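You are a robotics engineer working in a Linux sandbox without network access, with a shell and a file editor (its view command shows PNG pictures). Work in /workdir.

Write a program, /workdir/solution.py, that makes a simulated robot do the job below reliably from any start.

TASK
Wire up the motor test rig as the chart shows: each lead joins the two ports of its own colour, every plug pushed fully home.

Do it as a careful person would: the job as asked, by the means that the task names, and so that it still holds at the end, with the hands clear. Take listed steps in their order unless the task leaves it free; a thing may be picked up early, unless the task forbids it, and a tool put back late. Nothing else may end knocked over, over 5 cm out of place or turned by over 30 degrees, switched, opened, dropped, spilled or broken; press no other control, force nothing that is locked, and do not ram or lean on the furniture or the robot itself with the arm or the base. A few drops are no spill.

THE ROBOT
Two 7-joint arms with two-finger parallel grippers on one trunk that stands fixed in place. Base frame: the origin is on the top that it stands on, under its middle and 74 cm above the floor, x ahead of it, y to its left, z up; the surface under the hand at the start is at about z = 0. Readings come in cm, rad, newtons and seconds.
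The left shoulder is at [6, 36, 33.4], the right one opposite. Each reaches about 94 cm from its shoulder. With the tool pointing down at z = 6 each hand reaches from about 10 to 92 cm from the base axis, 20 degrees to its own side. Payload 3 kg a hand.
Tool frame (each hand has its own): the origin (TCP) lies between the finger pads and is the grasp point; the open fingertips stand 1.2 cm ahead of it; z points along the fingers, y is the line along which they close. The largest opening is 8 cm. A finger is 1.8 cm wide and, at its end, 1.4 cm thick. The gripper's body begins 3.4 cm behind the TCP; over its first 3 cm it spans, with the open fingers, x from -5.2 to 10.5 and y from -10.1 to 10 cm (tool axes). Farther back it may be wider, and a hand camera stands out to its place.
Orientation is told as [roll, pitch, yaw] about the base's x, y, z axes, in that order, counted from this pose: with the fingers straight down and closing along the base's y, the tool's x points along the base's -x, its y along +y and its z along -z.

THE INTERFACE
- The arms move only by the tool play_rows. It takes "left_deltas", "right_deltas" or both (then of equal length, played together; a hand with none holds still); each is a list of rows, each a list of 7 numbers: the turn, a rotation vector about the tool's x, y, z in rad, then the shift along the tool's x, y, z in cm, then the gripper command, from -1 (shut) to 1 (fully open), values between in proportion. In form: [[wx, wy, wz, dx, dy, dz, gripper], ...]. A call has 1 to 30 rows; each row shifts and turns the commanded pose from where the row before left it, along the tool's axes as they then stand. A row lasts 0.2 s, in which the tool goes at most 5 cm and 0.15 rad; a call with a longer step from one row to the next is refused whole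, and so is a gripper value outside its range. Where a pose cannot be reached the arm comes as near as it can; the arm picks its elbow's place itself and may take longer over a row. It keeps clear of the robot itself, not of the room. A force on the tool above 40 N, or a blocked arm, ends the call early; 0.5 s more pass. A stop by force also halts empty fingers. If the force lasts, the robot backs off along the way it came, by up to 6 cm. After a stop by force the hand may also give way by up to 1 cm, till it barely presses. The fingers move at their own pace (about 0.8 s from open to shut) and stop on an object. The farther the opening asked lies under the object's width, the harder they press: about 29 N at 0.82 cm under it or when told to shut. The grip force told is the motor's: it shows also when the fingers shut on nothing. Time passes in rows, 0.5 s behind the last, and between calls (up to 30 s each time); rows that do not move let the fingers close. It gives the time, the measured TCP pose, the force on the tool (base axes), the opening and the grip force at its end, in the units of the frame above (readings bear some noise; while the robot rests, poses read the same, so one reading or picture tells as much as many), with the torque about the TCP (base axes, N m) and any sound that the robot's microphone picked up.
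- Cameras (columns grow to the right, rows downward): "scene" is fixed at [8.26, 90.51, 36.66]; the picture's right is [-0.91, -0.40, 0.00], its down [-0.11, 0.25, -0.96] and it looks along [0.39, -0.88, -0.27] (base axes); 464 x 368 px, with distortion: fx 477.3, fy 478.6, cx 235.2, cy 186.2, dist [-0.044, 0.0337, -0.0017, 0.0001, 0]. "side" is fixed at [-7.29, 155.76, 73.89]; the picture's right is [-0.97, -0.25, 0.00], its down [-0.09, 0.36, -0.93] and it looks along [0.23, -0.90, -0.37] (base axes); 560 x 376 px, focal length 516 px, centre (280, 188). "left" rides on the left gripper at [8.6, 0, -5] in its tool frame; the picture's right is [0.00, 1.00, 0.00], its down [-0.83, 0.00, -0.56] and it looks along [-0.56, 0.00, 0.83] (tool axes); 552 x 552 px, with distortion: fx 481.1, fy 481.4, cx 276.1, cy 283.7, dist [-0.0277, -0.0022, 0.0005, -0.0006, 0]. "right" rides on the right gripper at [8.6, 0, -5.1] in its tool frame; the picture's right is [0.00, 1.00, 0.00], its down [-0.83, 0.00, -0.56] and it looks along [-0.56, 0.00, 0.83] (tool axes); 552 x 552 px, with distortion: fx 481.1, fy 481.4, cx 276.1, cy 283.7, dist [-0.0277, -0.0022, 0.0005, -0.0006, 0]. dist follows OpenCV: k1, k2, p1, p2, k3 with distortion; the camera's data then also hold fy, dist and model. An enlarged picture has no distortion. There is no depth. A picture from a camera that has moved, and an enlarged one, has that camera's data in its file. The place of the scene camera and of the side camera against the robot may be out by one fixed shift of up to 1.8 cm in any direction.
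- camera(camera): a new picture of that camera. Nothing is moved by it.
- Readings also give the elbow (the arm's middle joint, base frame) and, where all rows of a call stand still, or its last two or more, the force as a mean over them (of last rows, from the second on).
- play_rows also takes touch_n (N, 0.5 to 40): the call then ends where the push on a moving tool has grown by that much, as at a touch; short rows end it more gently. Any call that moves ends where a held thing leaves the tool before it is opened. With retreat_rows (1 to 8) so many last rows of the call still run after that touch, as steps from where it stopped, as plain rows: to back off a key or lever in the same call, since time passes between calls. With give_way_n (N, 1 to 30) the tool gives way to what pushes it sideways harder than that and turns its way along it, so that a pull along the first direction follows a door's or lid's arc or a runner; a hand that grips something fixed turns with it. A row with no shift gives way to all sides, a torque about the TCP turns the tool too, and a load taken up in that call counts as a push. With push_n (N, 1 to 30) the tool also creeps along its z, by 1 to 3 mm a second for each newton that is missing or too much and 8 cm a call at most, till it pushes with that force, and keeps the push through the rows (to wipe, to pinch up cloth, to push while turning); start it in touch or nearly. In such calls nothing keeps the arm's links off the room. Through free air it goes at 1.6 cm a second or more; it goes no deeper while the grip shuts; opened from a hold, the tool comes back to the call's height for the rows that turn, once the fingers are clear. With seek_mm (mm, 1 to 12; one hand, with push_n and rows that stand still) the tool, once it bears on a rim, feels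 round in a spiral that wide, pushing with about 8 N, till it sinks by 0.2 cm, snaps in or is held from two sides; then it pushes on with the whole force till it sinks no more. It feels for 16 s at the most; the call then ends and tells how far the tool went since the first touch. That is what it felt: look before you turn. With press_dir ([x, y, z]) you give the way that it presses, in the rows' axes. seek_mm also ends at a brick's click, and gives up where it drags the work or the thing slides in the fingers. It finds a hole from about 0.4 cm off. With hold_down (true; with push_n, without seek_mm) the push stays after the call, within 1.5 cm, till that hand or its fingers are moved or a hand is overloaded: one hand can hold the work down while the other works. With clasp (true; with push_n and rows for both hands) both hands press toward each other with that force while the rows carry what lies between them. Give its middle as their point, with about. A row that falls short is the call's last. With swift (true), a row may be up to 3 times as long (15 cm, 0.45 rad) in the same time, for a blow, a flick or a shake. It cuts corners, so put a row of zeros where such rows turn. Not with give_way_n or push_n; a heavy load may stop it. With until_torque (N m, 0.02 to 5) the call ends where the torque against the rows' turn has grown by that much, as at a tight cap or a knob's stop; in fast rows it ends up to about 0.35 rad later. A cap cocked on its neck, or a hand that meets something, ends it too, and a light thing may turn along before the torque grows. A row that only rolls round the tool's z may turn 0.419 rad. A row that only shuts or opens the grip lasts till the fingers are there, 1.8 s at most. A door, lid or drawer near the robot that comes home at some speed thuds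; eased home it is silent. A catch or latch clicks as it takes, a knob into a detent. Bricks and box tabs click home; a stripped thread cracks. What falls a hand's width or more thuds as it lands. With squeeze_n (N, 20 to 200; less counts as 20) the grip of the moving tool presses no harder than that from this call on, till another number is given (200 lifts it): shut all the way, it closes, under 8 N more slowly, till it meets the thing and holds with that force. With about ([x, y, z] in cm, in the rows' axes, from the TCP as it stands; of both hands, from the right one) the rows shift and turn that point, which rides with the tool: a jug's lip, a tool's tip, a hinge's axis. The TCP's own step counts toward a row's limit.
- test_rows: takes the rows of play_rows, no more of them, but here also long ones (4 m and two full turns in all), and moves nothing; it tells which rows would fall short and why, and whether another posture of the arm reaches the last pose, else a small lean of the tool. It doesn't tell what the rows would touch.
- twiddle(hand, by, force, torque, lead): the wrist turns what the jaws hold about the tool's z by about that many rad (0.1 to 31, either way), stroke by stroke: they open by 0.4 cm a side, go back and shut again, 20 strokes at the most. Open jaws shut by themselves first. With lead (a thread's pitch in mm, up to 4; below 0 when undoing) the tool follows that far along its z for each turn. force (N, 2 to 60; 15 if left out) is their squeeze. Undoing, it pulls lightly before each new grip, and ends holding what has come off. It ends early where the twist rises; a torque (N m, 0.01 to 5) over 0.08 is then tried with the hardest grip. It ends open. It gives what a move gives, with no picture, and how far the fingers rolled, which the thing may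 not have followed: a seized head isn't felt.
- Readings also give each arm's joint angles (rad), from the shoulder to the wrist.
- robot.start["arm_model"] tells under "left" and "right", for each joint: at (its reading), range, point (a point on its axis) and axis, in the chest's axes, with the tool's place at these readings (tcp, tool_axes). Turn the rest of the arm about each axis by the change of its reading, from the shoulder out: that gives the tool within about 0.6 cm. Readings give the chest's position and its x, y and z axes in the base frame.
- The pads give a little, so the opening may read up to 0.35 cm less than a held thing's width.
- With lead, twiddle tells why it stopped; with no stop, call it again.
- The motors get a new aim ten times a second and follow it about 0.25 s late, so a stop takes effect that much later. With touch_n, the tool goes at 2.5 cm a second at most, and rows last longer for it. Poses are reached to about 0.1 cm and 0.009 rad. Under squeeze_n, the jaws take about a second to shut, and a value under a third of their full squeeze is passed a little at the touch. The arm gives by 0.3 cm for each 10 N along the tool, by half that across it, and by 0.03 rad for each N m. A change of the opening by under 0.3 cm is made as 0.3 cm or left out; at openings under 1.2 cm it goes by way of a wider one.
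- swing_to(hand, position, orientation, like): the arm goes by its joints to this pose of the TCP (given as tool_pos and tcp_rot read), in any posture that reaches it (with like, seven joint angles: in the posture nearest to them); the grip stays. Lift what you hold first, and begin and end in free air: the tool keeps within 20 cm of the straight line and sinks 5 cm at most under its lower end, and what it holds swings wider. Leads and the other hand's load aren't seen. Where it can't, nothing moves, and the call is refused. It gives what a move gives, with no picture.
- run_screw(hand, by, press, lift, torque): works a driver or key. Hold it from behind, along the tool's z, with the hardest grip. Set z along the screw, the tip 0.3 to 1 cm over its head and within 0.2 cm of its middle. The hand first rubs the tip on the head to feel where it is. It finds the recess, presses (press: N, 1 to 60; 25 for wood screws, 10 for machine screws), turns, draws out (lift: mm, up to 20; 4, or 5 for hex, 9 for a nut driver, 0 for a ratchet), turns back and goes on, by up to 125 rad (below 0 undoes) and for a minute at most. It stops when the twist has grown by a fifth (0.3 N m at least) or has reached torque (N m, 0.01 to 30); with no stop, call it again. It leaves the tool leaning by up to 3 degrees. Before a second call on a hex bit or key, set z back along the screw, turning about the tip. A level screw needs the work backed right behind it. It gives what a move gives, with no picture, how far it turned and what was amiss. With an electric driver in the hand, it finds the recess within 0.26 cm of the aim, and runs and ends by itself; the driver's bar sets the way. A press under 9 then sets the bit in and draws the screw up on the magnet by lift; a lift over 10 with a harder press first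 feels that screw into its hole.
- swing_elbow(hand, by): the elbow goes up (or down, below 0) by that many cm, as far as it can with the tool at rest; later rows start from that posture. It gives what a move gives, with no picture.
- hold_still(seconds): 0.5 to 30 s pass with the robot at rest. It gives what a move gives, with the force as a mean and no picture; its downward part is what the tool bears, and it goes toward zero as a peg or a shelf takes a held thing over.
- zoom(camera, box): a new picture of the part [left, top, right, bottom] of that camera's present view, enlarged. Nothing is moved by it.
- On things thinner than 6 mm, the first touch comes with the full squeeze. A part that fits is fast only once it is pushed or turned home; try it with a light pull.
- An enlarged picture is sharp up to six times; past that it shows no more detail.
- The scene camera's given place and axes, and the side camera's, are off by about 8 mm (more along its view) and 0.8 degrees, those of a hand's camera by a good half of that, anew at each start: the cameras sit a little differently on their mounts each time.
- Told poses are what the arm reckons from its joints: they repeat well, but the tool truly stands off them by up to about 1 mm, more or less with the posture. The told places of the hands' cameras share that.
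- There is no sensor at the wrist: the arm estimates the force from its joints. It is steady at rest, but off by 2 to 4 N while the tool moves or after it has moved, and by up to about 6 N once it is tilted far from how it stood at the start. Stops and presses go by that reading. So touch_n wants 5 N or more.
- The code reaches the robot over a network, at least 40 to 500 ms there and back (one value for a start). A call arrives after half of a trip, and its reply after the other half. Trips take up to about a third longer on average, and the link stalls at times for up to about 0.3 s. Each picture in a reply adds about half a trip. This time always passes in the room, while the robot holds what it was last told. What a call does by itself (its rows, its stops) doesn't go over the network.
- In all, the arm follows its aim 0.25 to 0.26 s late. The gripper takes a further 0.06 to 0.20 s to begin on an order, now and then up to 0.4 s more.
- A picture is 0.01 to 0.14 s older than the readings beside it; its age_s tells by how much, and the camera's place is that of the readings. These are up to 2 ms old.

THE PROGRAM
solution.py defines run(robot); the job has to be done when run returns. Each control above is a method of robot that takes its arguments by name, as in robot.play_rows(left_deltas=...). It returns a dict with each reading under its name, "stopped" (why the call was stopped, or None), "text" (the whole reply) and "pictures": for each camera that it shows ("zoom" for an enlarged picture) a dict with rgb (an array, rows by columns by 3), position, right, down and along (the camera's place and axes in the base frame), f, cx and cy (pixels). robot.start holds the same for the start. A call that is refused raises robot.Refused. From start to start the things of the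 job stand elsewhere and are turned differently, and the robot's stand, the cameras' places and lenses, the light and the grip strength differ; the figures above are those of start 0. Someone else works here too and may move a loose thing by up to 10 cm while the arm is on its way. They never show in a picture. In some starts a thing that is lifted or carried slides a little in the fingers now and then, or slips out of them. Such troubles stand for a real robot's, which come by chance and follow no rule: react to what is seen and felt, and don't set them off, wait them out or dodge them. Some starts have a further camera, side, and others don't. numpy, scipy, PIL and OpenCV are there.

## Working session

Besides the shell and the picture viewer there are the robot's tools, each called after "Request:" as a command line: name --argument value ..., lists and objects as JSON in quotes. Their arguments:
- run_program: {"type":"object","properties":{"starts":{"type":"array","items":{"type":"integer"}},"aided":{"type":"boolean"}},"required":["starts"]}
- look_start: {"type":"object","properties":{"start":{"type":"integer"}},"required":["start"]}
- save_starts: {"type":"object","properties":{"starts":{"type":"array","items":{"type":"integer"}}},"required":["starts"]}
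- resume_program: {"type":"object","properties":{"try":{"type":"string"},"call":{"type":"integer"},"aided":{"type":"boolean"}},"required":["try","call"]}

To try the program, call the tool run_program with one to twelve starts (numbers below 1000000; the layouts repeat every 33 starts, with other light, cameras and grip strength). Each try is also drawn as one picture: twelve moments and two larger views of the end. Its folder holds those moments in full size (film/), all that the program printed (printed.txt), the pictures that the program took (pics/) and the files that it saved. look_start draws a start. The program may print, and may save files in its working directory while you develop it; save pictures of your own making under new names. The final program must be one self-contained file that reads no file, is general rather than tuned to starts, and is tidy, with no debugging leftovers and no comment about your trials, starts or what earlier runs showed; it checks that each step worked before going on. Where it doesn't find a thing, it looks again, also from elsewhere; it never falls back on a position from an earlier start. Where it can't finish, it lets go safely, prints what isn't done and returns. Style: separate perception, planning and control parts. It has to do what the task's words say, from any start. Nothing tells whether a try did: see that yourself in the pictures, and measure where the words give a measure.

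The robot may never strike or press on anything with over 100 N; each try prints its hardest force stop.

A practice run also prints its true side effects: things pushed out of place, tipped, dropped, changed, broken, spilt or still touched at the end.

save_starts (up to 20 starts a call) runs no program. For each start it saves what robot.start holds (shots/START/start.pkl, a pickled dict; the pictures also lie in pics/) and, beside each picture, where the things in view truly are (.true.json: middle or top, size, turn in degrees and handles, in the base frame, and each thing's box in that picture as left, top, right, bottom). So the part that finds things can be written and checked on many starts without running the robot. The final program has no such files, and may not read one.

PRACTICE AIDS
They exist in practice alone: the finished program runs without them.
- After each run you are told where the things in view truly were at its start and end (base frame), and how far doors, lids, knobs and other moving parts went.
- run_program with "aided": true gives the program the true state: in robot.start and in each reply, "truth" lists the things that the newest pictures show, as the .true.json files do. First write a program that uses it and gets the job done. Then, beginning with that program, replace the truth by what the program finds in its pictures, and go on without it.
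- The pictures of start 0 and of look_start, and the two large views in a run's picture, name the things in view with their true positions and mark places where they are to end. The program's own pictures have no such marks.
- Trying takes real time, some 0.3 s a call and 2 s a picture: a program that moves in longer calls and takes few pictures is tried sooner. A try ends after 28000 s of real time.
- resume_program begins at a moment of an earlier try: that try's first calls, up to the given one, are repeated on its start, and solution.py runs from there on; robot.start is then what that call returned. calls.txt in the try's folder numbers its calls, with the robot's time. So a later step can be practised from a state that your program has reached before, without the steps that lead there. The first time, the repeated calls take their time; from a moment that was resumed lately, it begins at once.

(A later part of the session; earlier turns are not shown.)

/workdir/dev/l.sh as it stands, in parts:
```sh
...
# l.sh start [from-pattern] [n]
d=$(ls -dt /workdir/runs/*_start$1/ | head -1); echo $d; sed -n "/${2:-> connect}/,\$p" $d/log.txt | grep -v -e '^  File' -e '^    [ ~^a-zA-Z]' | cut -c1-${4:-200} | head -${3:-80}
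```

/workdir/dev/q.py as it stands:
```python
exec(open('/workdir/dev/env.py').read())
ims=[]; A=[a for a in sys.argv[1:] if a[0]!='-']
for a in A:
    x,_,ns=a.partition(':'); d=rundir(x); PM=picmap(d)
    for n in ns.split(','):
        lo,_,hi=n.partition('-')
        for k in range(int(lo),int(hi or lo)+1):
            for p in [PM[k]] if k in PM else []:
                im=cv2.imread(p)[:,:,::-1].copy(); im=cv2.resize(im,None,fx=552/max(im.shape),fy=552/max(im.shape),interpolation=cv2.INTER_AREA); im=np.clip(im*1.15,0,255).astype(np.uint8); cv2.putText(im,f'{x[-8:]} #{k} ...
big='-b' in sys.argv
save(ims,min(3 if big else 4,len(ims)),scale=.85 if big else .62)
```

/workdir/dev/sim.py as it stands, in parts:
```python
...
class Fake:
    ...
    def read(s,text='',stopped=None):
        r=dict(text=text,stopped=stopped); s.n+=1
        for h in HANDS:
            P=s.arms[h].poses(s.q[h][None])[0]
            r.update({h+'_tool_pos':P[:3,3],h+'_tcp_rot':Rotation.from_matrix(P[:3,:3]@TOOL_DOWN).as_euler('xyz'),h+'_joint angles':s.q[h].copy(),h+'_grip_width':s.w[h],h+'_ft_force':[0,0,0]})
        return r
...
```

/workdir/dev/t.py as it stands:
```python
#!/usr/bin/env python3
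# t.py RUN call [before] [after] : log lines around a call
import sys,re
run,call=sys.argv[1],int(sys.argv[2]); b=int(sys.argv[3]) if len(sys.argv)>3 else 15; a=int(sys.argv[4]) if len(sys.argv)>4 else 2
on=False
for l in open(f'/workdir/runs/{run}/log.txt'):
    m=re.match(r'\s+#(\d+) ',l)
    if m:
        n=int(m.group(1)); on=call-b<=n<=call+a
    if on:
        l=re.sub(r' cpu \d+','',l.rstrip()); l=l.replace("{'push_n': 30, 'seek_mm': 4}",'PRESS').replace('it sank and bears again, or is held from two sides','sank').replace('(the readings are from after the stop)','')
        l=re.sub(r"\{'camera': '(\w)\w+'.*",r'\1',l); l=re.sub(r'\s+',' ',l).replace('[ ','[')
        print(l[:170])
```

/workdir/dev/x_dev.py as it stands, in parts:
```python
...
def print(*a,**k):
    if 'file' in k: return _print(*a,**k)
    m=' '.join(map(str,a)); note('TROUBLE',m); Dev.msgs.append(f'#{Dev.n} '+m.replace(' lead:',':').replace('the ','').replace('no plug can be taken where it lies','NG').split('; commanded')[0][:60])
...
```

View /workdir/dev/a.png

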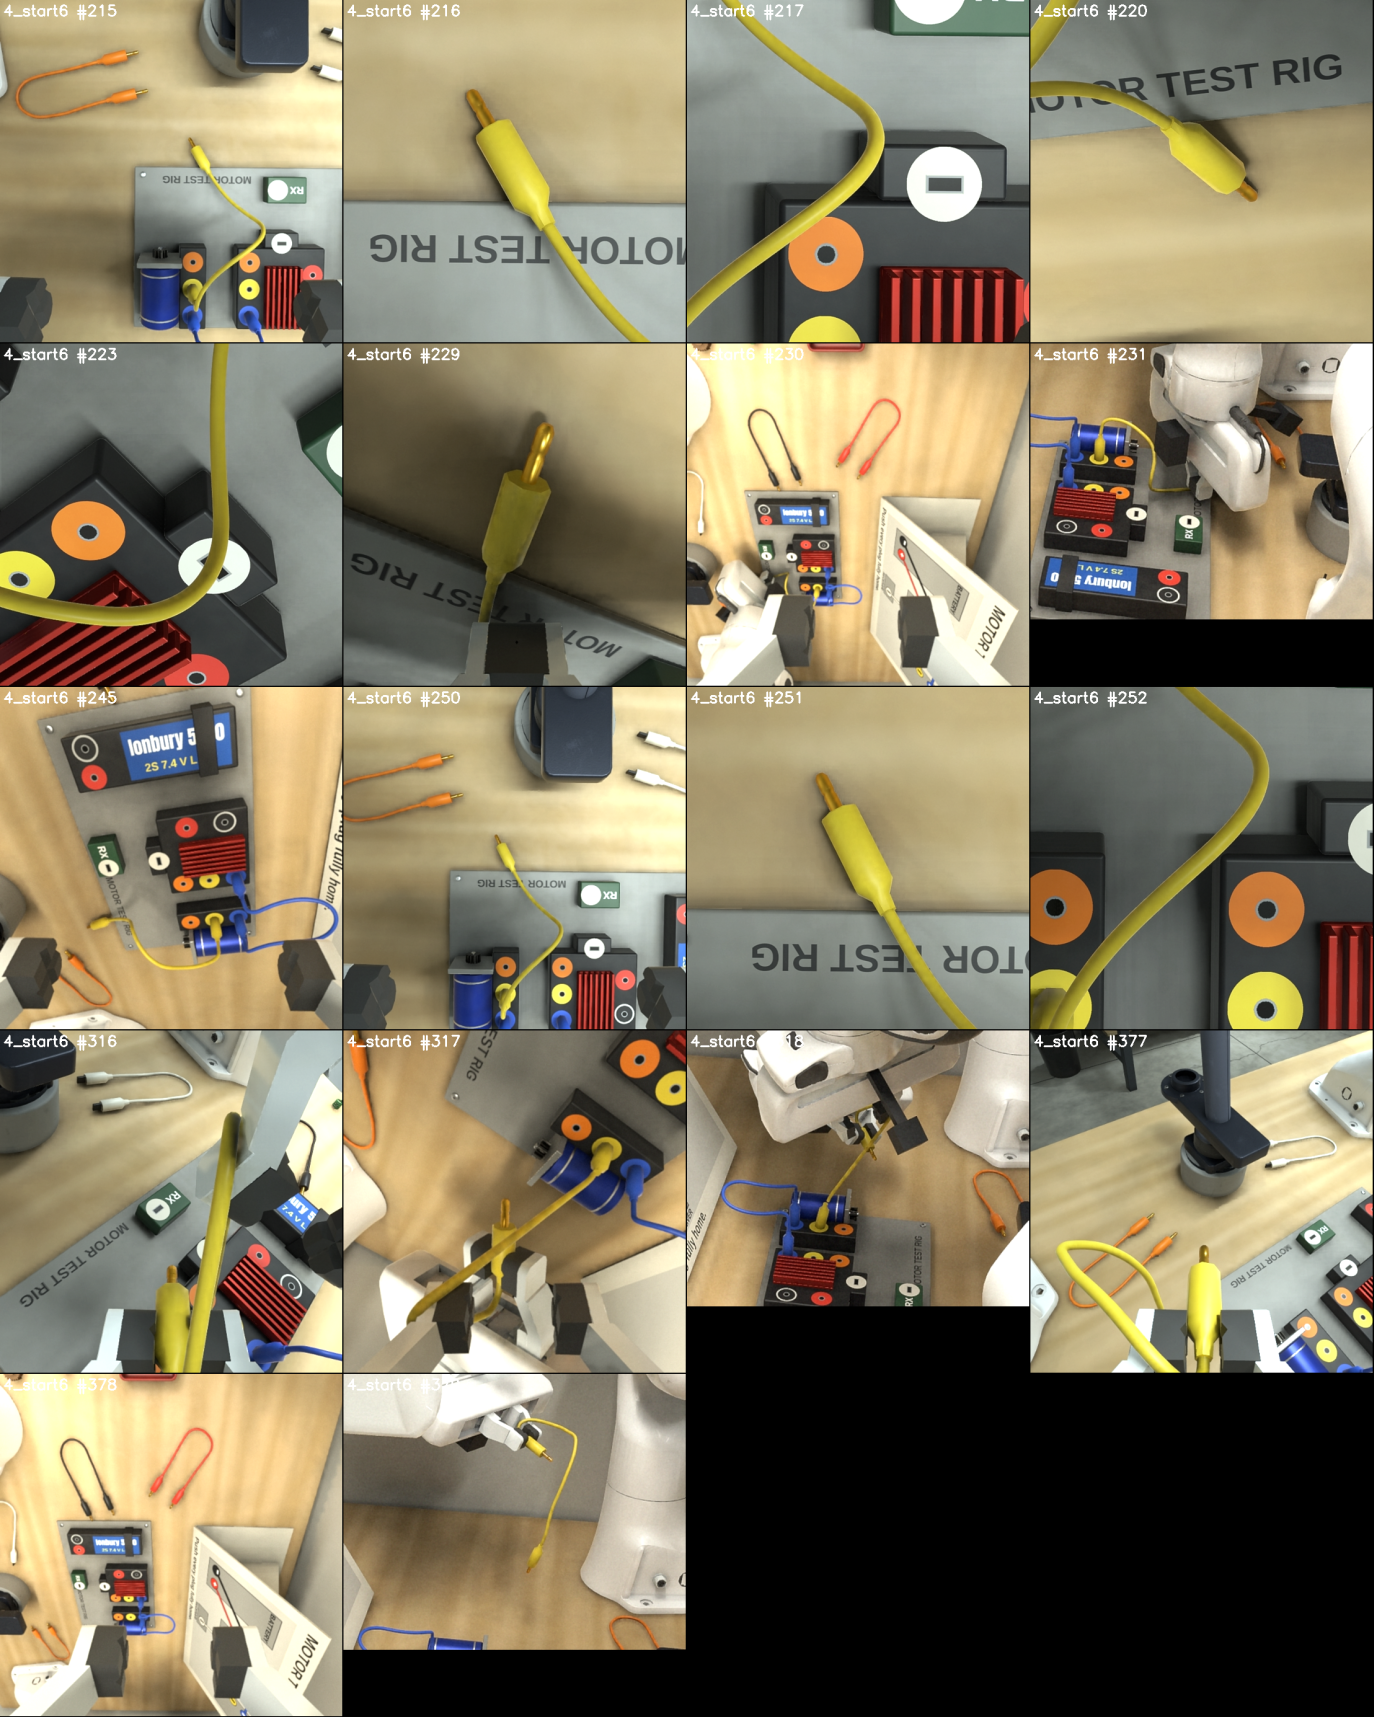

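```bash
cd /workdir && for n in 376 460 732; do python3 dev/t.py 074_start6 $n 4 0 | grep -v "zoom\|camera" | cut -c1-150; grep -A3 "^TROUBLE.*lay the lead" runs/074_start6/log.txt >/dev/null; done; grep -n "plug_in\|lay_down\|> recover" runs/074_start6/log.txt | cut -c1-60 | sed -n 7,24p | tr '\n' ';'; for n in 413 967 1353; do echo ...; python3 dev/t.py 074_start6 $n 9 0 | grep -v "zoom\|camera" | cut -c1-150; done; python3 dev/q.py 074_start6:414-416,968-970,1354-1356,1465-1467 >/dev/null
```

```text
 #372 t599 play l [20.61 -16.54 25.08] [-60 -24 -28] w 2.99 F [2. 1. -0.]
 #373 t600 play l [21.73 -12.23 27.31] [-60 -24 -28] w 2.99 F [1. 0. -0.]
 #374 t602 swin l [38.13 10.83 39.72] [-8 -35 -88] w 2.99 F [1. 1. 0.]
 #375 t604 swin l [36.95 37.02 44.03] [0 0 -90] w 2.99 F [2. 0. 0.]
> measure_hold right
 fit 25 hold yellow tip [0.21 -0.04 4.38] tilt [2. 0.] abs 0 moved [0.11 -0.04 0.05] [0.04 0. ] roll 0 fit 0.85
> plug_in right yellow>1
> lay_down right yellow>1 .
TROUBLE yellow lead: there is no way to lay the lead down
 SNAP recover
 #456 t734 play l [27.73 -17.94 28.33] [24 25 141] w 3.03 F [3. 0. -0.]
 #457 t735 play l [27.47 -15.14 32.41] [24 25 141] w 3.03 F [1. 0. 1.]
 #458 t737 swin l [42.95 14.69 40.54] [15 -1 -148] w 3.03 F [1. 0. -0.]
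 #459 t739 swin l [37.02 37. 44.03] [0 0 -90] w 3.03 F [1. 1. 0.]
> measure_hold right
 fit 31 hold orange tip [0.18 -0.06 3.74] tilt [3. 0.] abs 0 moved [0.05 -0.06 -0.01] [0.05 0. ] roll 0 fit 0.91
> plug_in right orange>2
> lay_down right orange>2 .
TROUBLE orange lead: there is no way to lay the lead down
 SNAP recover
 #728 t1238 play l [39.43 29.38 28.51] [31 30 107] w 3.04 F [3. 0. -0.]
 #729 t1241 swin l [38.88 32.29 34.31] [-14 22 17] w 3.04 F [2. 1. -0.]
 #730 t1243 swin l [37.96 35.13 39.99] [-10 -1 -48] w 3.04 F [2. 1. -1.]
 #731 t1245 swin l [36.97 37.04 44. ] [0 0 -90] w 3.04 F [0. -0. -0.]
> measure_hold right
 fit 49 hold white tip [-0.06 -0.1 3.14] tilt [0. 0.] abs 45 moved [-0.12 -0.02 -0.15] [0. -0.] roll 0 fit 0.77
 fit 50 blade white tip [0.06 -0.08 3.08] tilt [3. 2.] abs 35 moved [-0.02 -0.04 -0.05] [0.06 -0.02] roll -10 fit 0.78
> plug_in right white>9
> lay_down right white>9 .
TROUBLE white lead: there is no way to lay the lead down
 SNAP recover
368:> recover cpu 27;425:> recover cpu 31;500:> plug_in right yellow>1 cpu 35;501:> lay_down right yellow>1 . cpu 35;507:> recover cpu 36;563:> recover cpu 43;622:> plug_in right orange>2 cpu 46;623:> lay_down right orange>2 . cpu 46;629:> recover cpu 46;720:> recover cpu 58;786:> plug_in left orange>2 cpu 80;787:> lay_down left orange>2 . cpu 80;864:> plug_in right orange>5 cpu 85;935:> recover cpu 93;991:> plug_in right white>9 cpu 99;992:> lay_down right white>9 . cpu 99;998:> recover cpu 99;1075:> recover cpu 110;...
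 fit 26 rest orange [2.87 -13.91 0.55] slope 0 moved [-0. 0. 0.19] [-0. -0.01] roll 0 fit 0.91 | err [-0.03 -0.01 -0.05] 90
 no useful pick; picks: 0 state 2
 fit 27 rest orange [7.17 -12.86 0.55] slope 0 moved [-0. -0.01 0.15] [-0. 0.01] roll 0 fit 0.9 | err [-0.03 -0.06 -0.05] 90
 no useful pick; picks: 0 state 3
> rearrange orange>2 .
> pinch_up orange>2 . .
 #407 t658 swin r [32.95 -20.47 35.16] [16 7 73] w 8.01 F [0. -0. -1.]
 #408 t660 swin r [36.98 -37.01 44.05] [0 0 90] w 8.01 F [-1. -0. 0.]
 #409 t661 play l [37. 36.97 43.98] [0 0 -90] w 3.55 F [1. 0. -1.]
 #410 t664 swin l [7.54 -14.37 4.27] [0 0 100] w 3.55 F [2. -1. 1.]
 #411 t665 play l [7.6 -14.42 2.6 ] [0 0 100] w 3.15 F [1. 0. -0.]
 #412 t667 play l [7.62 -14.45 1.29] [0 0 100] w 3.15 F [1. -1. 3.] {'touch_n': 12}
 #413 t668 play l [7.75 -14.41 1.31] [0 0 100] w 2.14 F [1. -0. 1.] the force on the tool passed its limit at 40 N 
TROUBLE orange lead: the grasp missed
 SNAP recover
...
 #959 t1617 swin r [33.44 -24.39 17.93] [0 10 54] w 7.99 F [-1. -1. -1.]
 fit 65 rest red [34.98 -21.8 0.54] slope 1 moved [-0.01 0.03 0.06] [0.01 0.02] roll 0 fit 0.89 | err [-0.02 0. -0.06] 90
 #961 t1620 swin r [37. -37.06 44.02] [0 0 90] w 7.99 F [-1. 0. -0.]
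 #962 t1622 play l [37.01 36.97 43.98] [0 0 -90] w 3.52 F [3. -0. -1.]
 #963 t1624 swin l [35.81 14.1 29.26] [6 11 -65] w 3.52 F [1. -1. -1.]
 #964 t1627 swin l [34.04 -21.2 6.32] [0 1 -37] w 3.52 F [1. -1. -1.]
 fit 66 near red [35.06 -22.02 0.54] slope 0 moved [0.01 -0.14 -0.2 ] [-0.02 0.01] roll 0 fit [0.74] | err [0.06 -0.22 -0.06] 90
 #966 t1629 play l [34.16 -21.24 2.69] [0 -1 -38] w 2.02 F [2. 0. -3.]
 #967 t1631 play l [34.15 -21.55 2.16] [0 -1 -38] w 2.02 F [1. -0. -2.] {'touch_n': 12} the force on the tool changed by as much as was asked
TROUBLE red lead: something is in the fingers' way
 SNAP recover
...
 #1344 t2279 swin r [31.45 -17.72 23.44] [18 10 63] w 8.01 F [0. -1. 1.]
 #1345 t2282 swin r [33.16 -17.66 22.84] [3 -3 136] w 8.01 F [-1. -1. 1.]
 #1346 t2283 swin r [33.58 -17.54 22.93] [0 0 156] w 8.01 F [-2. -1. 2.]
 fit 93 rest yellow [24.78 -13.51 0.93] slope 16 moved [0.31 0.09 -0.06] [0.28 -0. ] roll 0 fit 0.81 | err [-0.02 -0.01 -0.07] 107
 no useful pick; picks: 0 state 11
> rearrange yellow>4 .
> pinch_up yellow>4 . .
 #1348 t2286 swin r [36.98 -36.99 43.95] [0 0 90] w 8.01 F [-1. -0. 0.]
 #1349 t2288 play l [36.95 36.98 43.98] [0 0 -90] w 3.49 F [3. 0. -1.]
 #1350 t2290 swin l [35.96 -6.87 15.64] [-1 -2 -128] w 3.49 F [3. 1. -2.]
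 #1351 t2292 swin l [28.01 -12.37 7.83] [0 0 -136] w 3.49 F [3. 1. -1.]
 #1352 t2292 swin l [26.28 -13.11 6.32] [0 0 -137] w 3.49 F [4. 0. -0.]
 #1353 t2294 swin l [25.63 -13.5 5.88] [0 0 -138] w 3.49 F [2. 1. 0.] the force on the tool passed its limit at 40 N 
TROUBLE yellow lead: the left arm was stopped (stopped (left hand): the force on the tool passed its limit at 40 N ; the commanded pose is now the mea
 SNAP recover
```

View /workdir/dev/a.png

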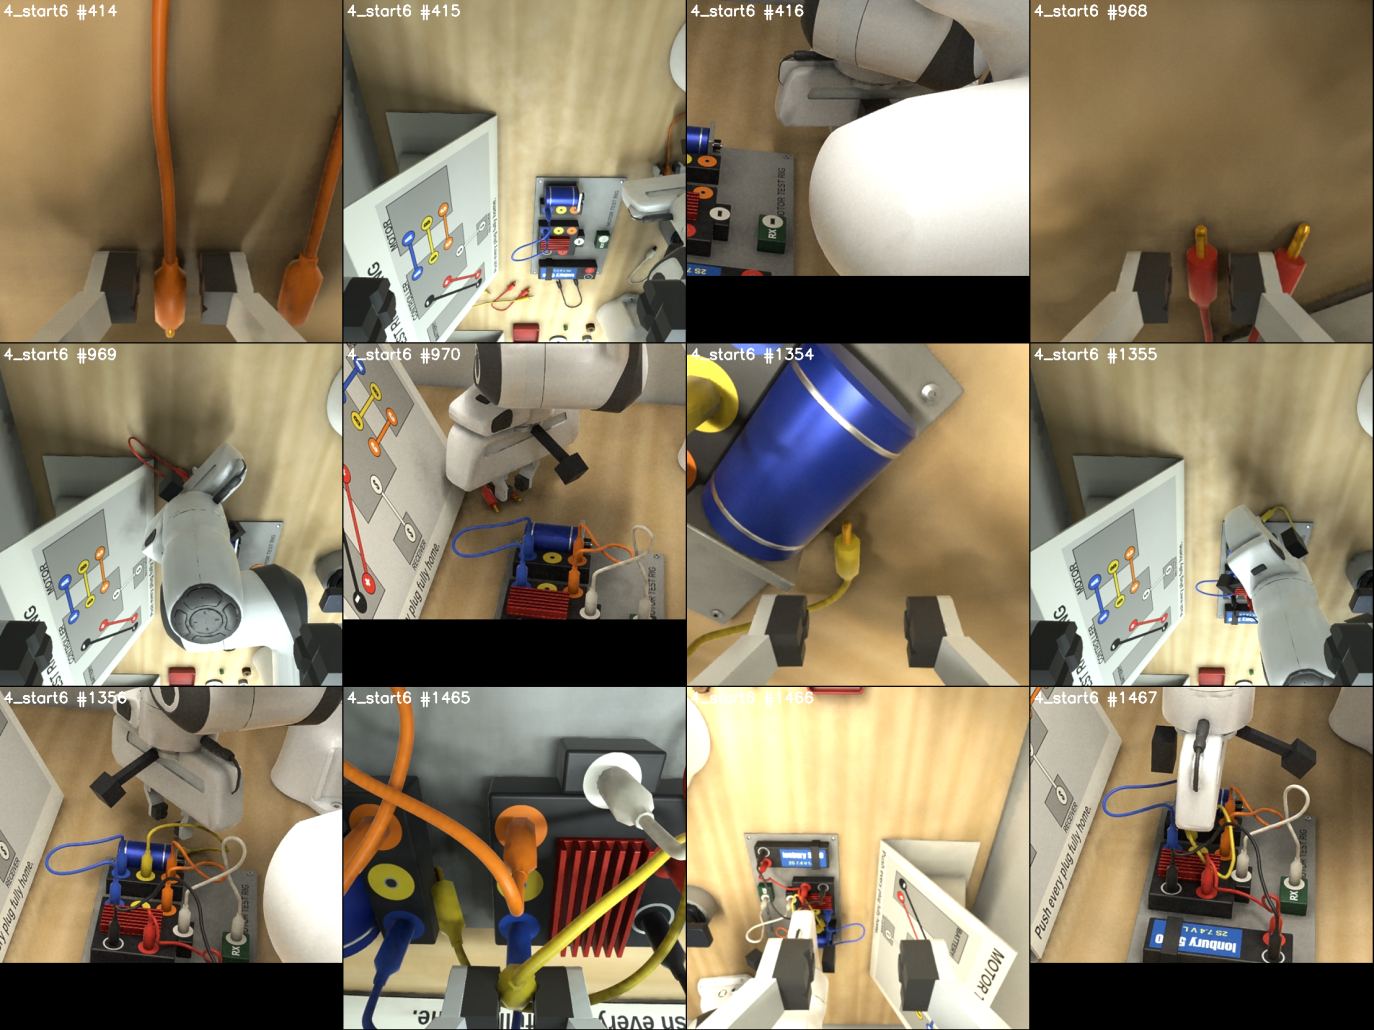

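```bash
cd /workdir && grep -h "passed its limit\|blocked" runs/07[34]*/log.txt | grep -v TROUBLE | cut -c1-150; grep -n "> connect\|set down at\|> unplug\|> pinch_up" runs/074_start6/log.txt | cut -d: -f2 | sed 's/cpu.*//;s/> connect//' | tr '\n' ';' | tr -s ' ' | cut -c1-1400; echo; for n in 907 982 1110 1154; do echo ...; python3 dev/t.py 074_start15 $n 10 0 | grep -v "zoom\|camera\|SNAP" | cut -c1-150; done; python3 dev/q.py 074_start15:895-898,983-985,1108-1113,1155-1157 >/dev/null
```

```text
   #200 t342 play r [37.78 -5.53  5.3 ] [  1  -3 165] w 1.03 F [2. 2. 0.] {'push_n': 24, 'give_way_n': 2} the force on the tool passed its limit at 40
   #676 t1275 play l [29.83 12.68 14.33] [ -20  -36 -131] w 3.0 F [ 1.  1. -2.]  the force on the tool passed its limit at 40 N (the readings are from
   #884 t1461 play r [33.79 27.72  1.31] [  0   1 106] w 1.66 F [-0.  1.  2.]  the force on the tool passed its limit at 40 N (the readings are from a
   #989 t1617 play l [44.63 15.58  1.26] [ 0  0 -5] w 3.23 F [ 1. -4.  0.] {'touch_n': 12} the force on the tool passed its limit at 40 N (the reading
   #1108 t1810 play r [ 34.7  -15.48   3.83] [  1   0 -30] w 1.06 F [2. 1. 1.]  the force on the tool passed its limit at 52 N (the readings are from 
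   #120 t211 play r [ 36.14 -16.35   1.31] [  0  -5 110] w 2.01 F [-0.  2.  1.] {'touch_n': 12} the force on the tool passed its limit at 40 N (the re
   #337 t597 play r [ 26.11 -13.45   1.46] [  0 -17  90] w 1.99 F [-1.  1. -0.] {'touch_n': 12} the force on the tool passed its limit at 40 N (the re
   #370 t679 play l [34.08  0.55  4.09] [  0 -12  -1] w 1.04 F [-0. -0.  1.] {'push_n': 25} the force on the tool passed its limit at 40 N (the readin
   #371 t680 play l [34.18  0.46  4.1 ] [  0 -12   5] w 1.04 F [-1. -1. -1.] {'push_n': 25} the force on the tool passed its limit at 40 N (the readin
   #1165 t2089 swin l [51.75 32.11 38.91] [ -6  26 -50] w 2.64 F [ 2. -1. -0.]  the arm was blocked (hand on something outside) 
   #1179 t2113 swin l [52.09 32.35 32.08] [ -7  25 -51] w 2.65 F [ 3. -1. -2.]  the arm was blocked (hand on something outside) 
   #135 t196 play r [ 43.79 -28.73   1.24] [   0   -1 -100] w 2.77 F [-1.  0. -1.]  the force on the tool passed its limit at 40 N (the readings are f
   #425 t714 play r [34.81 -5.52  5.91] [  0   0 -33] w 1.02 F [-0.  2.  1.] {'push_n': 25} the force on the tool passed its limit at 40 N (the readin
   #635 t1058 play l [38.17 21.6  11.33] [ -5 -41 -98] w 2.94 F [-7. -8. -2.]  the force on the tool passed its limit at 40 N (the readings are from a
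   #641 t1064 play l [38.43 24.46 14.74] [ -7 -41 -99] w 5.07 F [-2. -3.  3.]  the force on the tool passed its limit at 42 N (the readings are from a
   #242 t426 play l [ 42.69 -11.53   2.31] [  1  15 140] w 0.0 F [-2.  1.  4.]  the force on the tool passed its limit at 40 N (the readings are from 
   #413 t668 play l [  7.75 -14.41   1.31] [  0   0 100] w 2.14 F [ 1. -0.  1.]  the force on the tool passed its limit at 40 N (the readings are from
   #1353 t2294 swin l [ 25.63 -13.5    5.88] [   0    0 -138] w 3.49 F [2. 1. 0.]  the force on the tool passed its limit at 40 N (the readings are fr
 blue>0 ; blue>3 ; yellow>1 ; yellow>4 ;> pinch_up yellow>4 . . ; yellow>4 ;> pinch_up yellow>4 . . ; set down at [ 17.97 -11.46 4.34]; yellow>4 ; set down at [19.57 -1.14 6.55]; yellow>1 ; set down at [37.11 26.05 12.38]; orange>2 ;> pinch_up orange>2 . . ; orange>2 ; set down at [37.16 26.02 11.74]; orange>2 ;> pinch_up orange>2 . . ; set down at [ 31.91 -24.34 9.2 ]; orange>2 ; orange>5 ; white>9 ;> pinch_up white>9 . . ; set down at [31.53 25.53 9.2 ]; white>9 ; set down at [33.94 25.2 11.08]; white>9 ;> pinch_up white>9 . . ; set down at [ 31.68 -24.74 9.2 ]; white>9 ; white>8 ; red>10 ; red>10 ; red>7 ;> pinch_up red>7 . . ; set down at [27.41 22.1 5.48]; red>7 ; black>11 ; black>6 ; yellow>1 ; yellow>4 ;> pinch_up yellow>4 . . ; yellow>4 ;> pinch_up yellow>4 . . ; set down at [ 25.39 -16.84 3.5 ]; yellow>4 ; set down at [ 30.92 -14.67 6.08]; yellow>1 ;> pinch_up yellow>1 . . ;

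...
 #897 t1481 play l [36.98 36.97 44.07] [0 0 -90] w 8.0 F [-2. 0. -1.]
 #898 t1483 swin l [32.44 19.46 32.07] [-13 16 -61] w 8.0 F [-0. -1. -0.]
 #899 t1485 swin l [23.13 12.42 24.99] [0 34 -40] w 8.0 F [2. -0. 2.]
 #903 t1488 swin l [25.43 13.19 23.77] [-17 4 -105] w 8.0 F [-0. -0. 0.]
 #904 t1491 swin l [28.67 15.67 23. ] [-2 -3 -158] w 8.0 F [-3. -2. 1.]
 #905 t1492 swin l [29.7 16.69 22.9 ] [0 0 -172] w 8.0 F [-2. -3. 1.]
 fit 69 rest black [19.96 14.91 0.53] slope 0 moved [-0.03 0. 0.06] [0.01 -0.01] roll 0 fit 0.82 | err [-0.04 -0.09 -0.07] 90
 #907 t1494 play l [29.69 16.68 22.89] [0 0 -172] w 3.52 F [-2. -3. 1.]
TROUBLE black lead: there is no way to the lead
...
 #972 t1638 play r [29.26 15.64 7.13] [0 0 105] w 1.15 F [0. -0. 2.]
 #973 t1656 play r [29.31 15.79 6.13] [0 0 104] w 1.09 F [-2. 1. 6.] {'push_n': 10, 'seek_mm': 4}
> twist_home right
 #974 t1658 play r [29.28 16.07 4.55] [1 0 106] w 1.02 F [-1. -2. 24.] {'push_n': 24, 'give_way_n': 2}
 #975 t1661 play r [29.49 16.44 4.49] [1 -1 105] w 1.02 F [1. 4. 25.] {'push_n': 25}
 #976 t1665 play r [29.52 16.52 4.5 ] [1 -1 105] w 1.02 F [3. 6. 25.] {'push_n': 25}
> grip_anew right .
 #977 t1666 play r [29.43 16.26 4.59] [1 0 106] w 1.02 F [0. 6. 12.]
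 #978 t1667 play r [29.28 16.21 4.57] [1 0 106] w 1.02 F [6. 6. 11.]
 #979 t1668 play r [29.37 16.24 4.55] [1 0 106] w 1.02 F [-6. -1. 17.]
 #980 t1669 play r [29.34 16.22 4.56] [1 0 106] w 1.02 F [-0. 3. 14.]
 caught True
 #981 t1671 play r [29.39 16.18 4.63] [1 0 106] w 1.73 F [-0. 0. 1.]
 #982 t1672 play r [29.03 15.49 4.9 ] [0 0 105] w 1.76 F [-0. 2. -1.]
TROUBLE black lead: the right hand did not get there (out of reach)
...
 #1100 t1866 play l [39.71 6.78 6.8 ] [0 1 -134] w 1.12 F [-7. 7. 2.]
 #1101 t1885 play l [40.1 7.37 5.93] [1 1 -136] w 1.06 F [1. -1. 12.] {'push_n': 10, 'seek_mm': 4}
 #1102 t1886 play l [40.1 7.4 5.94] [2 1 -136] w 1.06 F [6. -4. 1.]
 #1103 t1887 play l [39.56 6.97 8.72] [-1 2 -134] w 1.02 F [-1. -0. -2.]
> measure_hold left . .
 fit 85 hold black tip [0.13 0.1 3.38] tilt [3. 0.] abs 0 moved [0.04 0.08 -0.34] [0.07 0.01] roll 0 fit 0.76
 disc [0.02 -0.09 0. ]
 #1106 t1892 play l [39.82 6.77 6.67] [0 -3 -134] w 1.06 F [2. -1. 3.]
 #1107 t1909 play l [39.08 6.36 5.86] [0 -3 -135] w 1.02 F [6. -7. 6.] {'push_n': 10, 'seek_mm': 4}
 #1108 t1910 play l [39.07 6.35 5.91] [0 -3 -135] w 1.02 F [6. -4. 3.]
 #1109 t1911 play l [39.63 7.05 8.42] [-1 -3 -134] w 1.02 F [0. -0. -2.]
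> measure_hold left . .
 fit 86 hold black tip [0.39 0.1 3.46] tilt [7. 0.] abs 0 moved [0.04 0.09 0.1 ] [0.08 0.01] roll 0 fit 0.63
TROUBLE black lead: the plug sits badly in the fingers
...
 #1144 t1960 swin l [35.79 11.12 35.01] [0 34 0] w 8.0 F [2. -2. -1.]
 #1147 t1963 swin l [36.4 1.2 17.58] [0 0 -89] w 8.0 F [1. -1. -0.]
 fit 88 rest black [35.94 -4.75 1.05] slope 0 moved [-0.01 -0. 0.28] [0.01 -0. ] roll 0 fit 0.55
> rearrange black>6 .
> unplug black 11
> go_over_plug black 11
 #1149 t1965 swin l [36.98 37. 43.98] [0 0 -90] w 8.0 F [1. -2. -1.]
 #1150 t1967 play r [37.08 -37.01 44.01] [0 0 90] w 2.72 F [-0. -1. 0.]
 #1151 t1969 swin r [39.09 6.36 20.31] [2 -1 90] w 2.72 F [2. 1. 1.]
 #1152 t1970 swin r [28.95 15.42 10.37] [0 0 91] w 2.72 F [1. -0. 2.]
 #1153 t1972 play r [29.29 15.66 7.82] [0 0 90] w 1.7 F [0. -1. 6.]
 #1154 t1974 play r [29.29 15.78 7.3 ] [-1 -1 89] w 1.7 F [1. -0. 9.] {'touch_n': 12} the force on the tool changed by as much as was asked
TROUBLE black lead: something is in the fingers' way
```

View /workdir/dev/a.png

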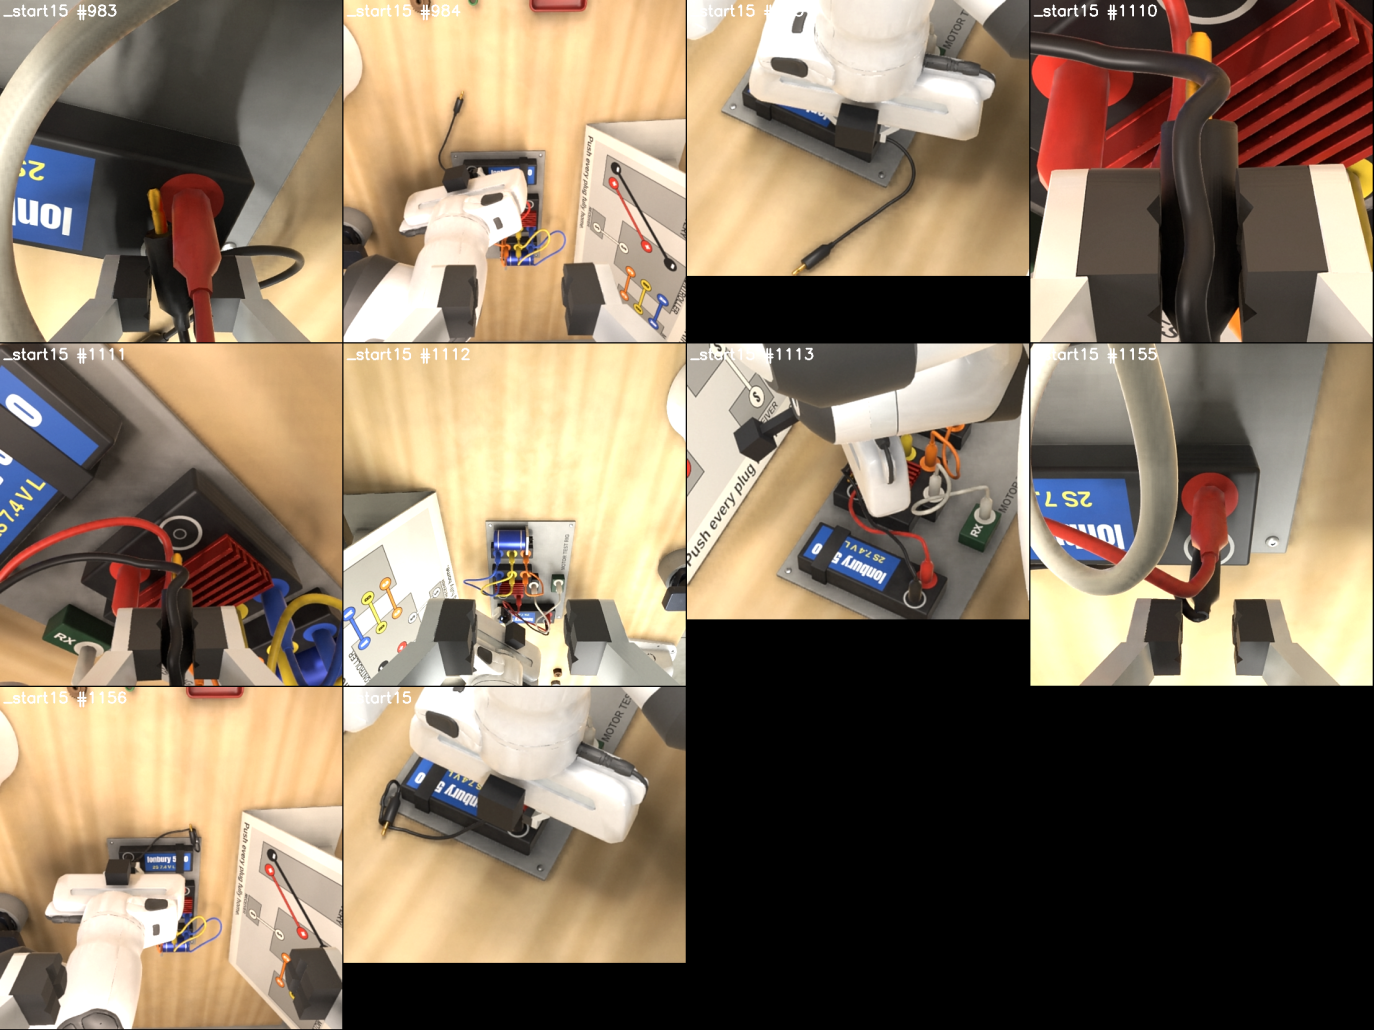

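```bash
cd /workdir && python3 dev/t.py 074_start15 1101 40 0 | grep -v "zoom\|camera\|SNAP" | cut -c1-120; python3 dev/q.py 074_start15:1060-1100 >/dev/null
```

```text
 #1061 t1811 play l [36.98 36.96 44.04] [0 0 -90] w 8.0 F [-1. -1. -2.]
 #1062 t1814 swin l [36.47 30.88 31.84] [-13 17 -36] w 8.0 F [0. -1. 0.]
 #1063 t1815 swin l [33.49 27.63 25.01] [0 34 0] w 8.0 F [0. -1. 1.]
 #1067 t1819 swin l [34.11 22.6 23.35] [-19 6 -83] w 8.0 F [-1. -1. 1.]
 #1068 t1821 swin l [33.87 17.93 22.8 ] [-5 -6 -155] w 8.0 F [1. 2. 1.]
 #1069 t1823 swin l [33.3 14.99 22.92] [0 0 158] w 8.0 F [1. -1. 1.]
 fit 80 rest black [24.32 19.15 0.55] slope 0 moved [-0.01 -0.06 0.21] [0.01 0.04] roll 0 fit 0.74 | err [0.02 -0.25 -0.
 #1071 t1827 swin l [38.79 31.75 39.56] [0 0 -114] w 8.0 F [-0. -3. -2.]
 #1072 t1828 swin l [36.95 37. 44. ] [0 0 -90] w 8.0 F [0. -2. 1.]
 #1073 t1829 play r [37. -36.97 44.01] [0 0 90] w 3.55 F [2. 0. -0.]
 #1074 t1832 swin r [39.41 10.45 16.39] [12 -8 -147] w 3.55 F [1. -2. 2.]
 #1075 t1834 swin r [25.24 21.35 6.3 ] [0 -12 -114] w 3.55 F [3. 1. 0.]
 fit 81 near black [24.32 19.41 0.54] slope -1 moved [-0. -0.12 0.23] [-0.02 0.02] roll 0 fit [0.74] | err [0.02 0.01 -0
 #1077 t1835 play r [25.1 20.92 2.77] [0 -13 -116] w 2.05 F [-1. 0. 2.]
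 #1078 t1837 play r [24.93 20.65 1.44] [0 -13 -116] w 2.02 F [0. -0. 3.] {'touch_n': 12}
 #1079 t1838 play r [24.87 20.69 1.44] [0 -13 -116] w 1.02 F [-1. 0. 5.]
 #1080 t1840 play r [27.58 19.87 9.77] [0 -13 -116] w 1.02 F [-1. 1. 1.]
> hand_over right black>6
 #1081 t1842 swin r [31.23 15.21 11.78] [-9 -30 -141] w 1.02 F [-2. 1. 1.]
 #1082 t1844 swin r [35.95 9.53 14.12] [-22 -48 -171] w 1.02 F [2. 1. -2.]
 #1083 t1845 play l [36.98 36.95 43.97] [0 0 -90] w 4.0 F [0. -4. 1.]
 #1084 t1847 swin l [27.11 20.14 26.54] [0 52 -116] w 4.0 F [-1. 1. 1.]
 #1085 t1849 swin l [29.19 9.42 18.1 ] [-23 50 155] w 4.0 F [-3. -0. 2.]
 fit 82 over black [-1.19 0. 1.21] slope -10 moved [-0.01 0.01 -0.03] [-0.02 -0.03] roll 0 fit 0.67
 #1087 t1850 play l [32.09 9.43 15.94] [-23 48 156] w 4.0 F [-2. 0. 1.]
 #1088 t1852 play l [33.17 9.6 15.15] [-23 48 156] w 4.0 F [-2. -1. 0.] {'touch_n': 12}
 #1089 t1854 play l [33.18 9.61 15.15] [-23 48 156] w 1.18 F [-3. 1. 0.]
 #1090 t1855 play r [35.97 9.52 14.12] [-22 -48 -171] w 3.01 F [2. 0. -3.]
 #1091 t1856 play r [39.71 8.16 17.3 ] [-22 -48 -171] w 3.01 F [2. 1. -2.]
 #1092 t1858 swin r [42.39 -28.62 40.9 ] [6 -8 111] w 3.01 F [2. 2. 0.]
 #1093 t1860 swin r [37. -37.04 44.01] [0 0 90] w 3.01 F [2. 2. 0.]
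> measure_hold left
 fit 83 hold black tip [-0.05 0.24 3.65] tilt [-0. 1.] abs 0 moved [-0.03 0.22 -0.1 ] [-0.01 0.01] roll 0 fit 0.76
> plug_in left black>6
 #1095 t1862 swin l [38. 6.63 11.84] [-7 8 -173] w 1.15 F [-3. 2. -1.]
 #1096 t1864 swin l [39.61 7.04 9.78] [-1 0 -134] w 1.12 F [-7. 3. 2.]
> push_pin_home left black>6 .
 #1097 t1865 play l [39.72 6.9 8.81] [0 0 -134] w 1.12 F [-5. 7. 2.]
> measure_hold left .
 fit 84 hold black tip [-0.11 0.1 3.72] tilt [-2. -0.] abs 0 moved [-0.01 0.1 0.07] [-0.02 -0. ] roll 0 fit 0.77
 disc [0.02 -0.11 0. ]
 #1100 t1866 play l [39.71 6.78 6.8 ] [0 1 -134] w 1.12 F [-7. 7. 2.]
 #1101 t1885 play l [40.1 7.37 5.93] [1 1 -136] w 1.06 F [1. -1. 12.] {'push_n': 10, 'seek_mm': 4}
```

View /workdir/dev/a.png

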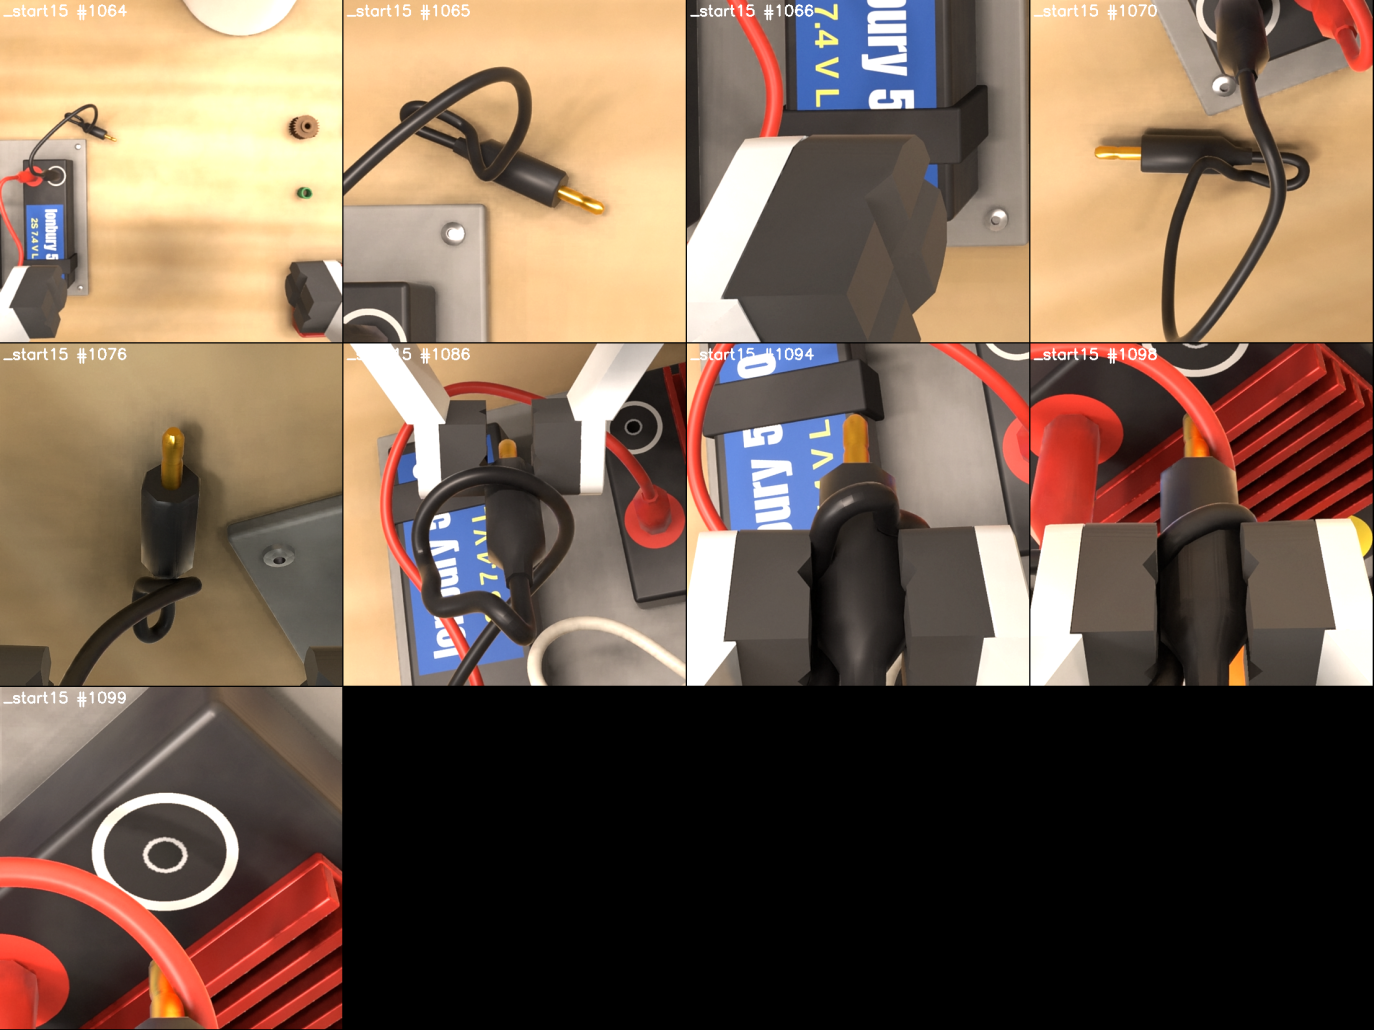

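```bash
cd /workdir && cat > dev/t53.py <<'E'
import re,glob,sys,numpy as np
for d in sorted(glob.glob('/workdir/runs/'+sys.argv[1])):
    out=[]; L=open(d+'/log.txt').read().splitlines()
    for i,l in enumerate(L):
        m=re.search(r'> hand_over (\w)\w+ (\w+)>(\d+)',l)
        if m:
            W=lambda l:float(re.search(r' w ([\d.]+)',l)[1])
            g=W(L[i-1]); t=None; bad=''
            for k in range(i,len(L)):
                if 'touch_n' in L[k] and t is None and ' w ' in L[k+1]: t=W(L[k+1])
                if 'TROUBLE' in L[k]: bad='!'; break
                if 'heard: snap' in L[k]: break
            if t and (abs(t-g)>.05 or bad): out.append(f'{m[3]}:{g}>{t}{bad}')
    print(d[-11:],' '.join(out))
E
python3 dev/t53.py '07[34]_*'; python3 dev/t.py 074_start15 973 30 0 | grep -v "zoom\|camera\|SNAP" | cut -c1-120 | tail -22; python3 dev/q.py 074_start15:940-972 >/dev/null
```

```text
/073_start1 0:1.02>1.09 3:1.01>1.11 1:1.03>1.08 4:1.01>1.08 5:1.04>1.11 9:1.04>1.1 7:1.03>1.09 6:1.03>1.1! 6:1.04>1.1
073_start13 0:1.0>1.08 3:1.04>1.12 4:1.0>1.12 5:1.04>1.12 9:1.04>1.12 8:1.0>1.04! 8:1.08>1.16 11:1.04>1.12 6:1.0>1.12
073_start14 3:1.01>1.09 4:1.03>1.08 5:1.03>1.09 9:1.08>1.02 10:1.03>1.09 11:1.01>1.06 6:1.03>1.1
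073_start15 0:1.02>1.09 2:1.02>1.02! 10:0.99>1.09 6:1.02>1.09 5:1.02>0.86!
/073_start3 0:1.01>1.06 1:1.01>1.06 5:0.99>1.06 10:0.97>1.03 7:1.03>1.08 11:1.01>1.06 6:0.97>1.06
/073_start4 3:1.03>1.08 4:1.03>1.08 5:1.03>1.08! 10:1.03>1.08 7:1.03>1.08 11:1.03>1.08
/073_start6 3:1.04>1.1 5:1.07>1.04! 7:1.04>1.17! 7:1.02>1.12 11:1.04>1.09
/073_start9 5:1.03>1.09 10:1.03>1.09 7:1.03>1.09 3:0.99>1.05
074_start12 0:0.99>1.05 1:1.0>1.05 5:1.0>1.05 9:1.04>1.09 8:0.99>1.07 10:1.0>1.09 7:1.0>1.07 7:0.99>1.04 11:0.99>1.09 6:1.0>1.07
074_start15 0:1.02>1.09 2:1.02>1.02! 2:1.06>1.02! 5:1.02>1.12 9:0.99>1.09 8:1.02>1.09 10:0.99>1.06 11:1.02>1.18! 6:1.02>1.18! 6:1.02>1.22!
074_start20 1:0.99>1.07 5:0.99>1.1 8:0.99>1.04 10:1.01>1.07 11:0.99>1.07 6:0.96>1.04
074_start24 4:1.04>1.09 10:1.0>1.1 7:1.04>1.1! 11:1.04>1.1 6:1.04>1.1
074_start25 5:1.01>1.08 9:1.08>1.04! 7:1.01>1.08
074_start27 3:1.0>1.09 4:1.03>1.1 7:1.03>1.12 11:1.02>1.08 6:1.03>1.14
/074_start5 0:0.99>1.05 3:0.99>1.08 4:1.02>1.08! 4:0.99>1.05 10:1.02>1.08 11:1.02>1.08 6:1.02>1.08
/074_start6 3:1.04>1.09 4:1.02>1.05! 1:1.0>1.02! 2:1.02>1.09! 2:1.02>1.1 5:1.04>1.09 9:1.04>1.07! 9:1.0>1.09 8:1.04>1.1 11:1.04>1.09 4:1.05>1.1!
 #959 t1619 play r [34.24 26.15 25.76] [-5 22 -162] w 4.06 F [-1. 0. 5.] {'touch_n': 12}
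 #960 t1620 play r [34.35 26.14 25.56] [-4 22 -162] w 1.18 F [1. 1. 1.]
 #961 t1621 play l [35.49 27.38 23.67] [26 -57 -140] w 3.04 F [1. -1. 0.]
 #962 t1622 play l [37.01 31.42 26.12] [26 -57 -140] w 3.04 F [-2. -3. 0.]
 #963 t1623 swin l [37.42 33.24 28.3 ] [17 -47 -136] w 3.04 F [1. -1. -1.]
 #964 t1625 swin l [37.38 36.93 40.19] [2 -11 -106] w 3.04 F [-1. 0. -2.]
 #965 t1626 swin l [37.02 37.01 44. ] [0 0 -90] w 3.04 F [2. -1. -1.]
> measure_hold right
 fit 73 hold black tip [-0.02 0.02 3.68] tilt [0. -0.] abs 0 moved [-0.03 0.02 -0.07] [0. -0.] roll 0 fit 0.77
> plug_in right black>11
> lay_down right black>11 .
 #967 t1630 swin r [36.4 35.33 23.26] [-25 -32 112] w 1.15 F [2. 0. -2.]
 #968 t1634 play r [29.26 15.64 10.23] [0 0 105] w 1.15 F [1. 0. 1.]
 curl 72
> push_pin_home right black>11 .
 #969 t1636 play r [29.16 15.65 9.17] [0 0 105] w 1.15 F [-1. 1. 1.]
> measure_hold right .
 fit 74 hold black tip [-0.01 0.07 3.72] tilt [0. -0.] abs 0 moved [0. 0.08 0.04] [0. -0.] roll 0 fit 0.73
 disc [0. 0. 0.]
 #972 t1638 play r [29.26 15.64 7.13] [0 0 105] w 1.15 F [0. -0. 2.]
 #973 t1656 play r [29.31 15.79 6.13] [0 0 104] w 1.09 F [-2. 1. 6.] {'push_n': 10, 'seek_mm': 4}
> twist_home right
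```

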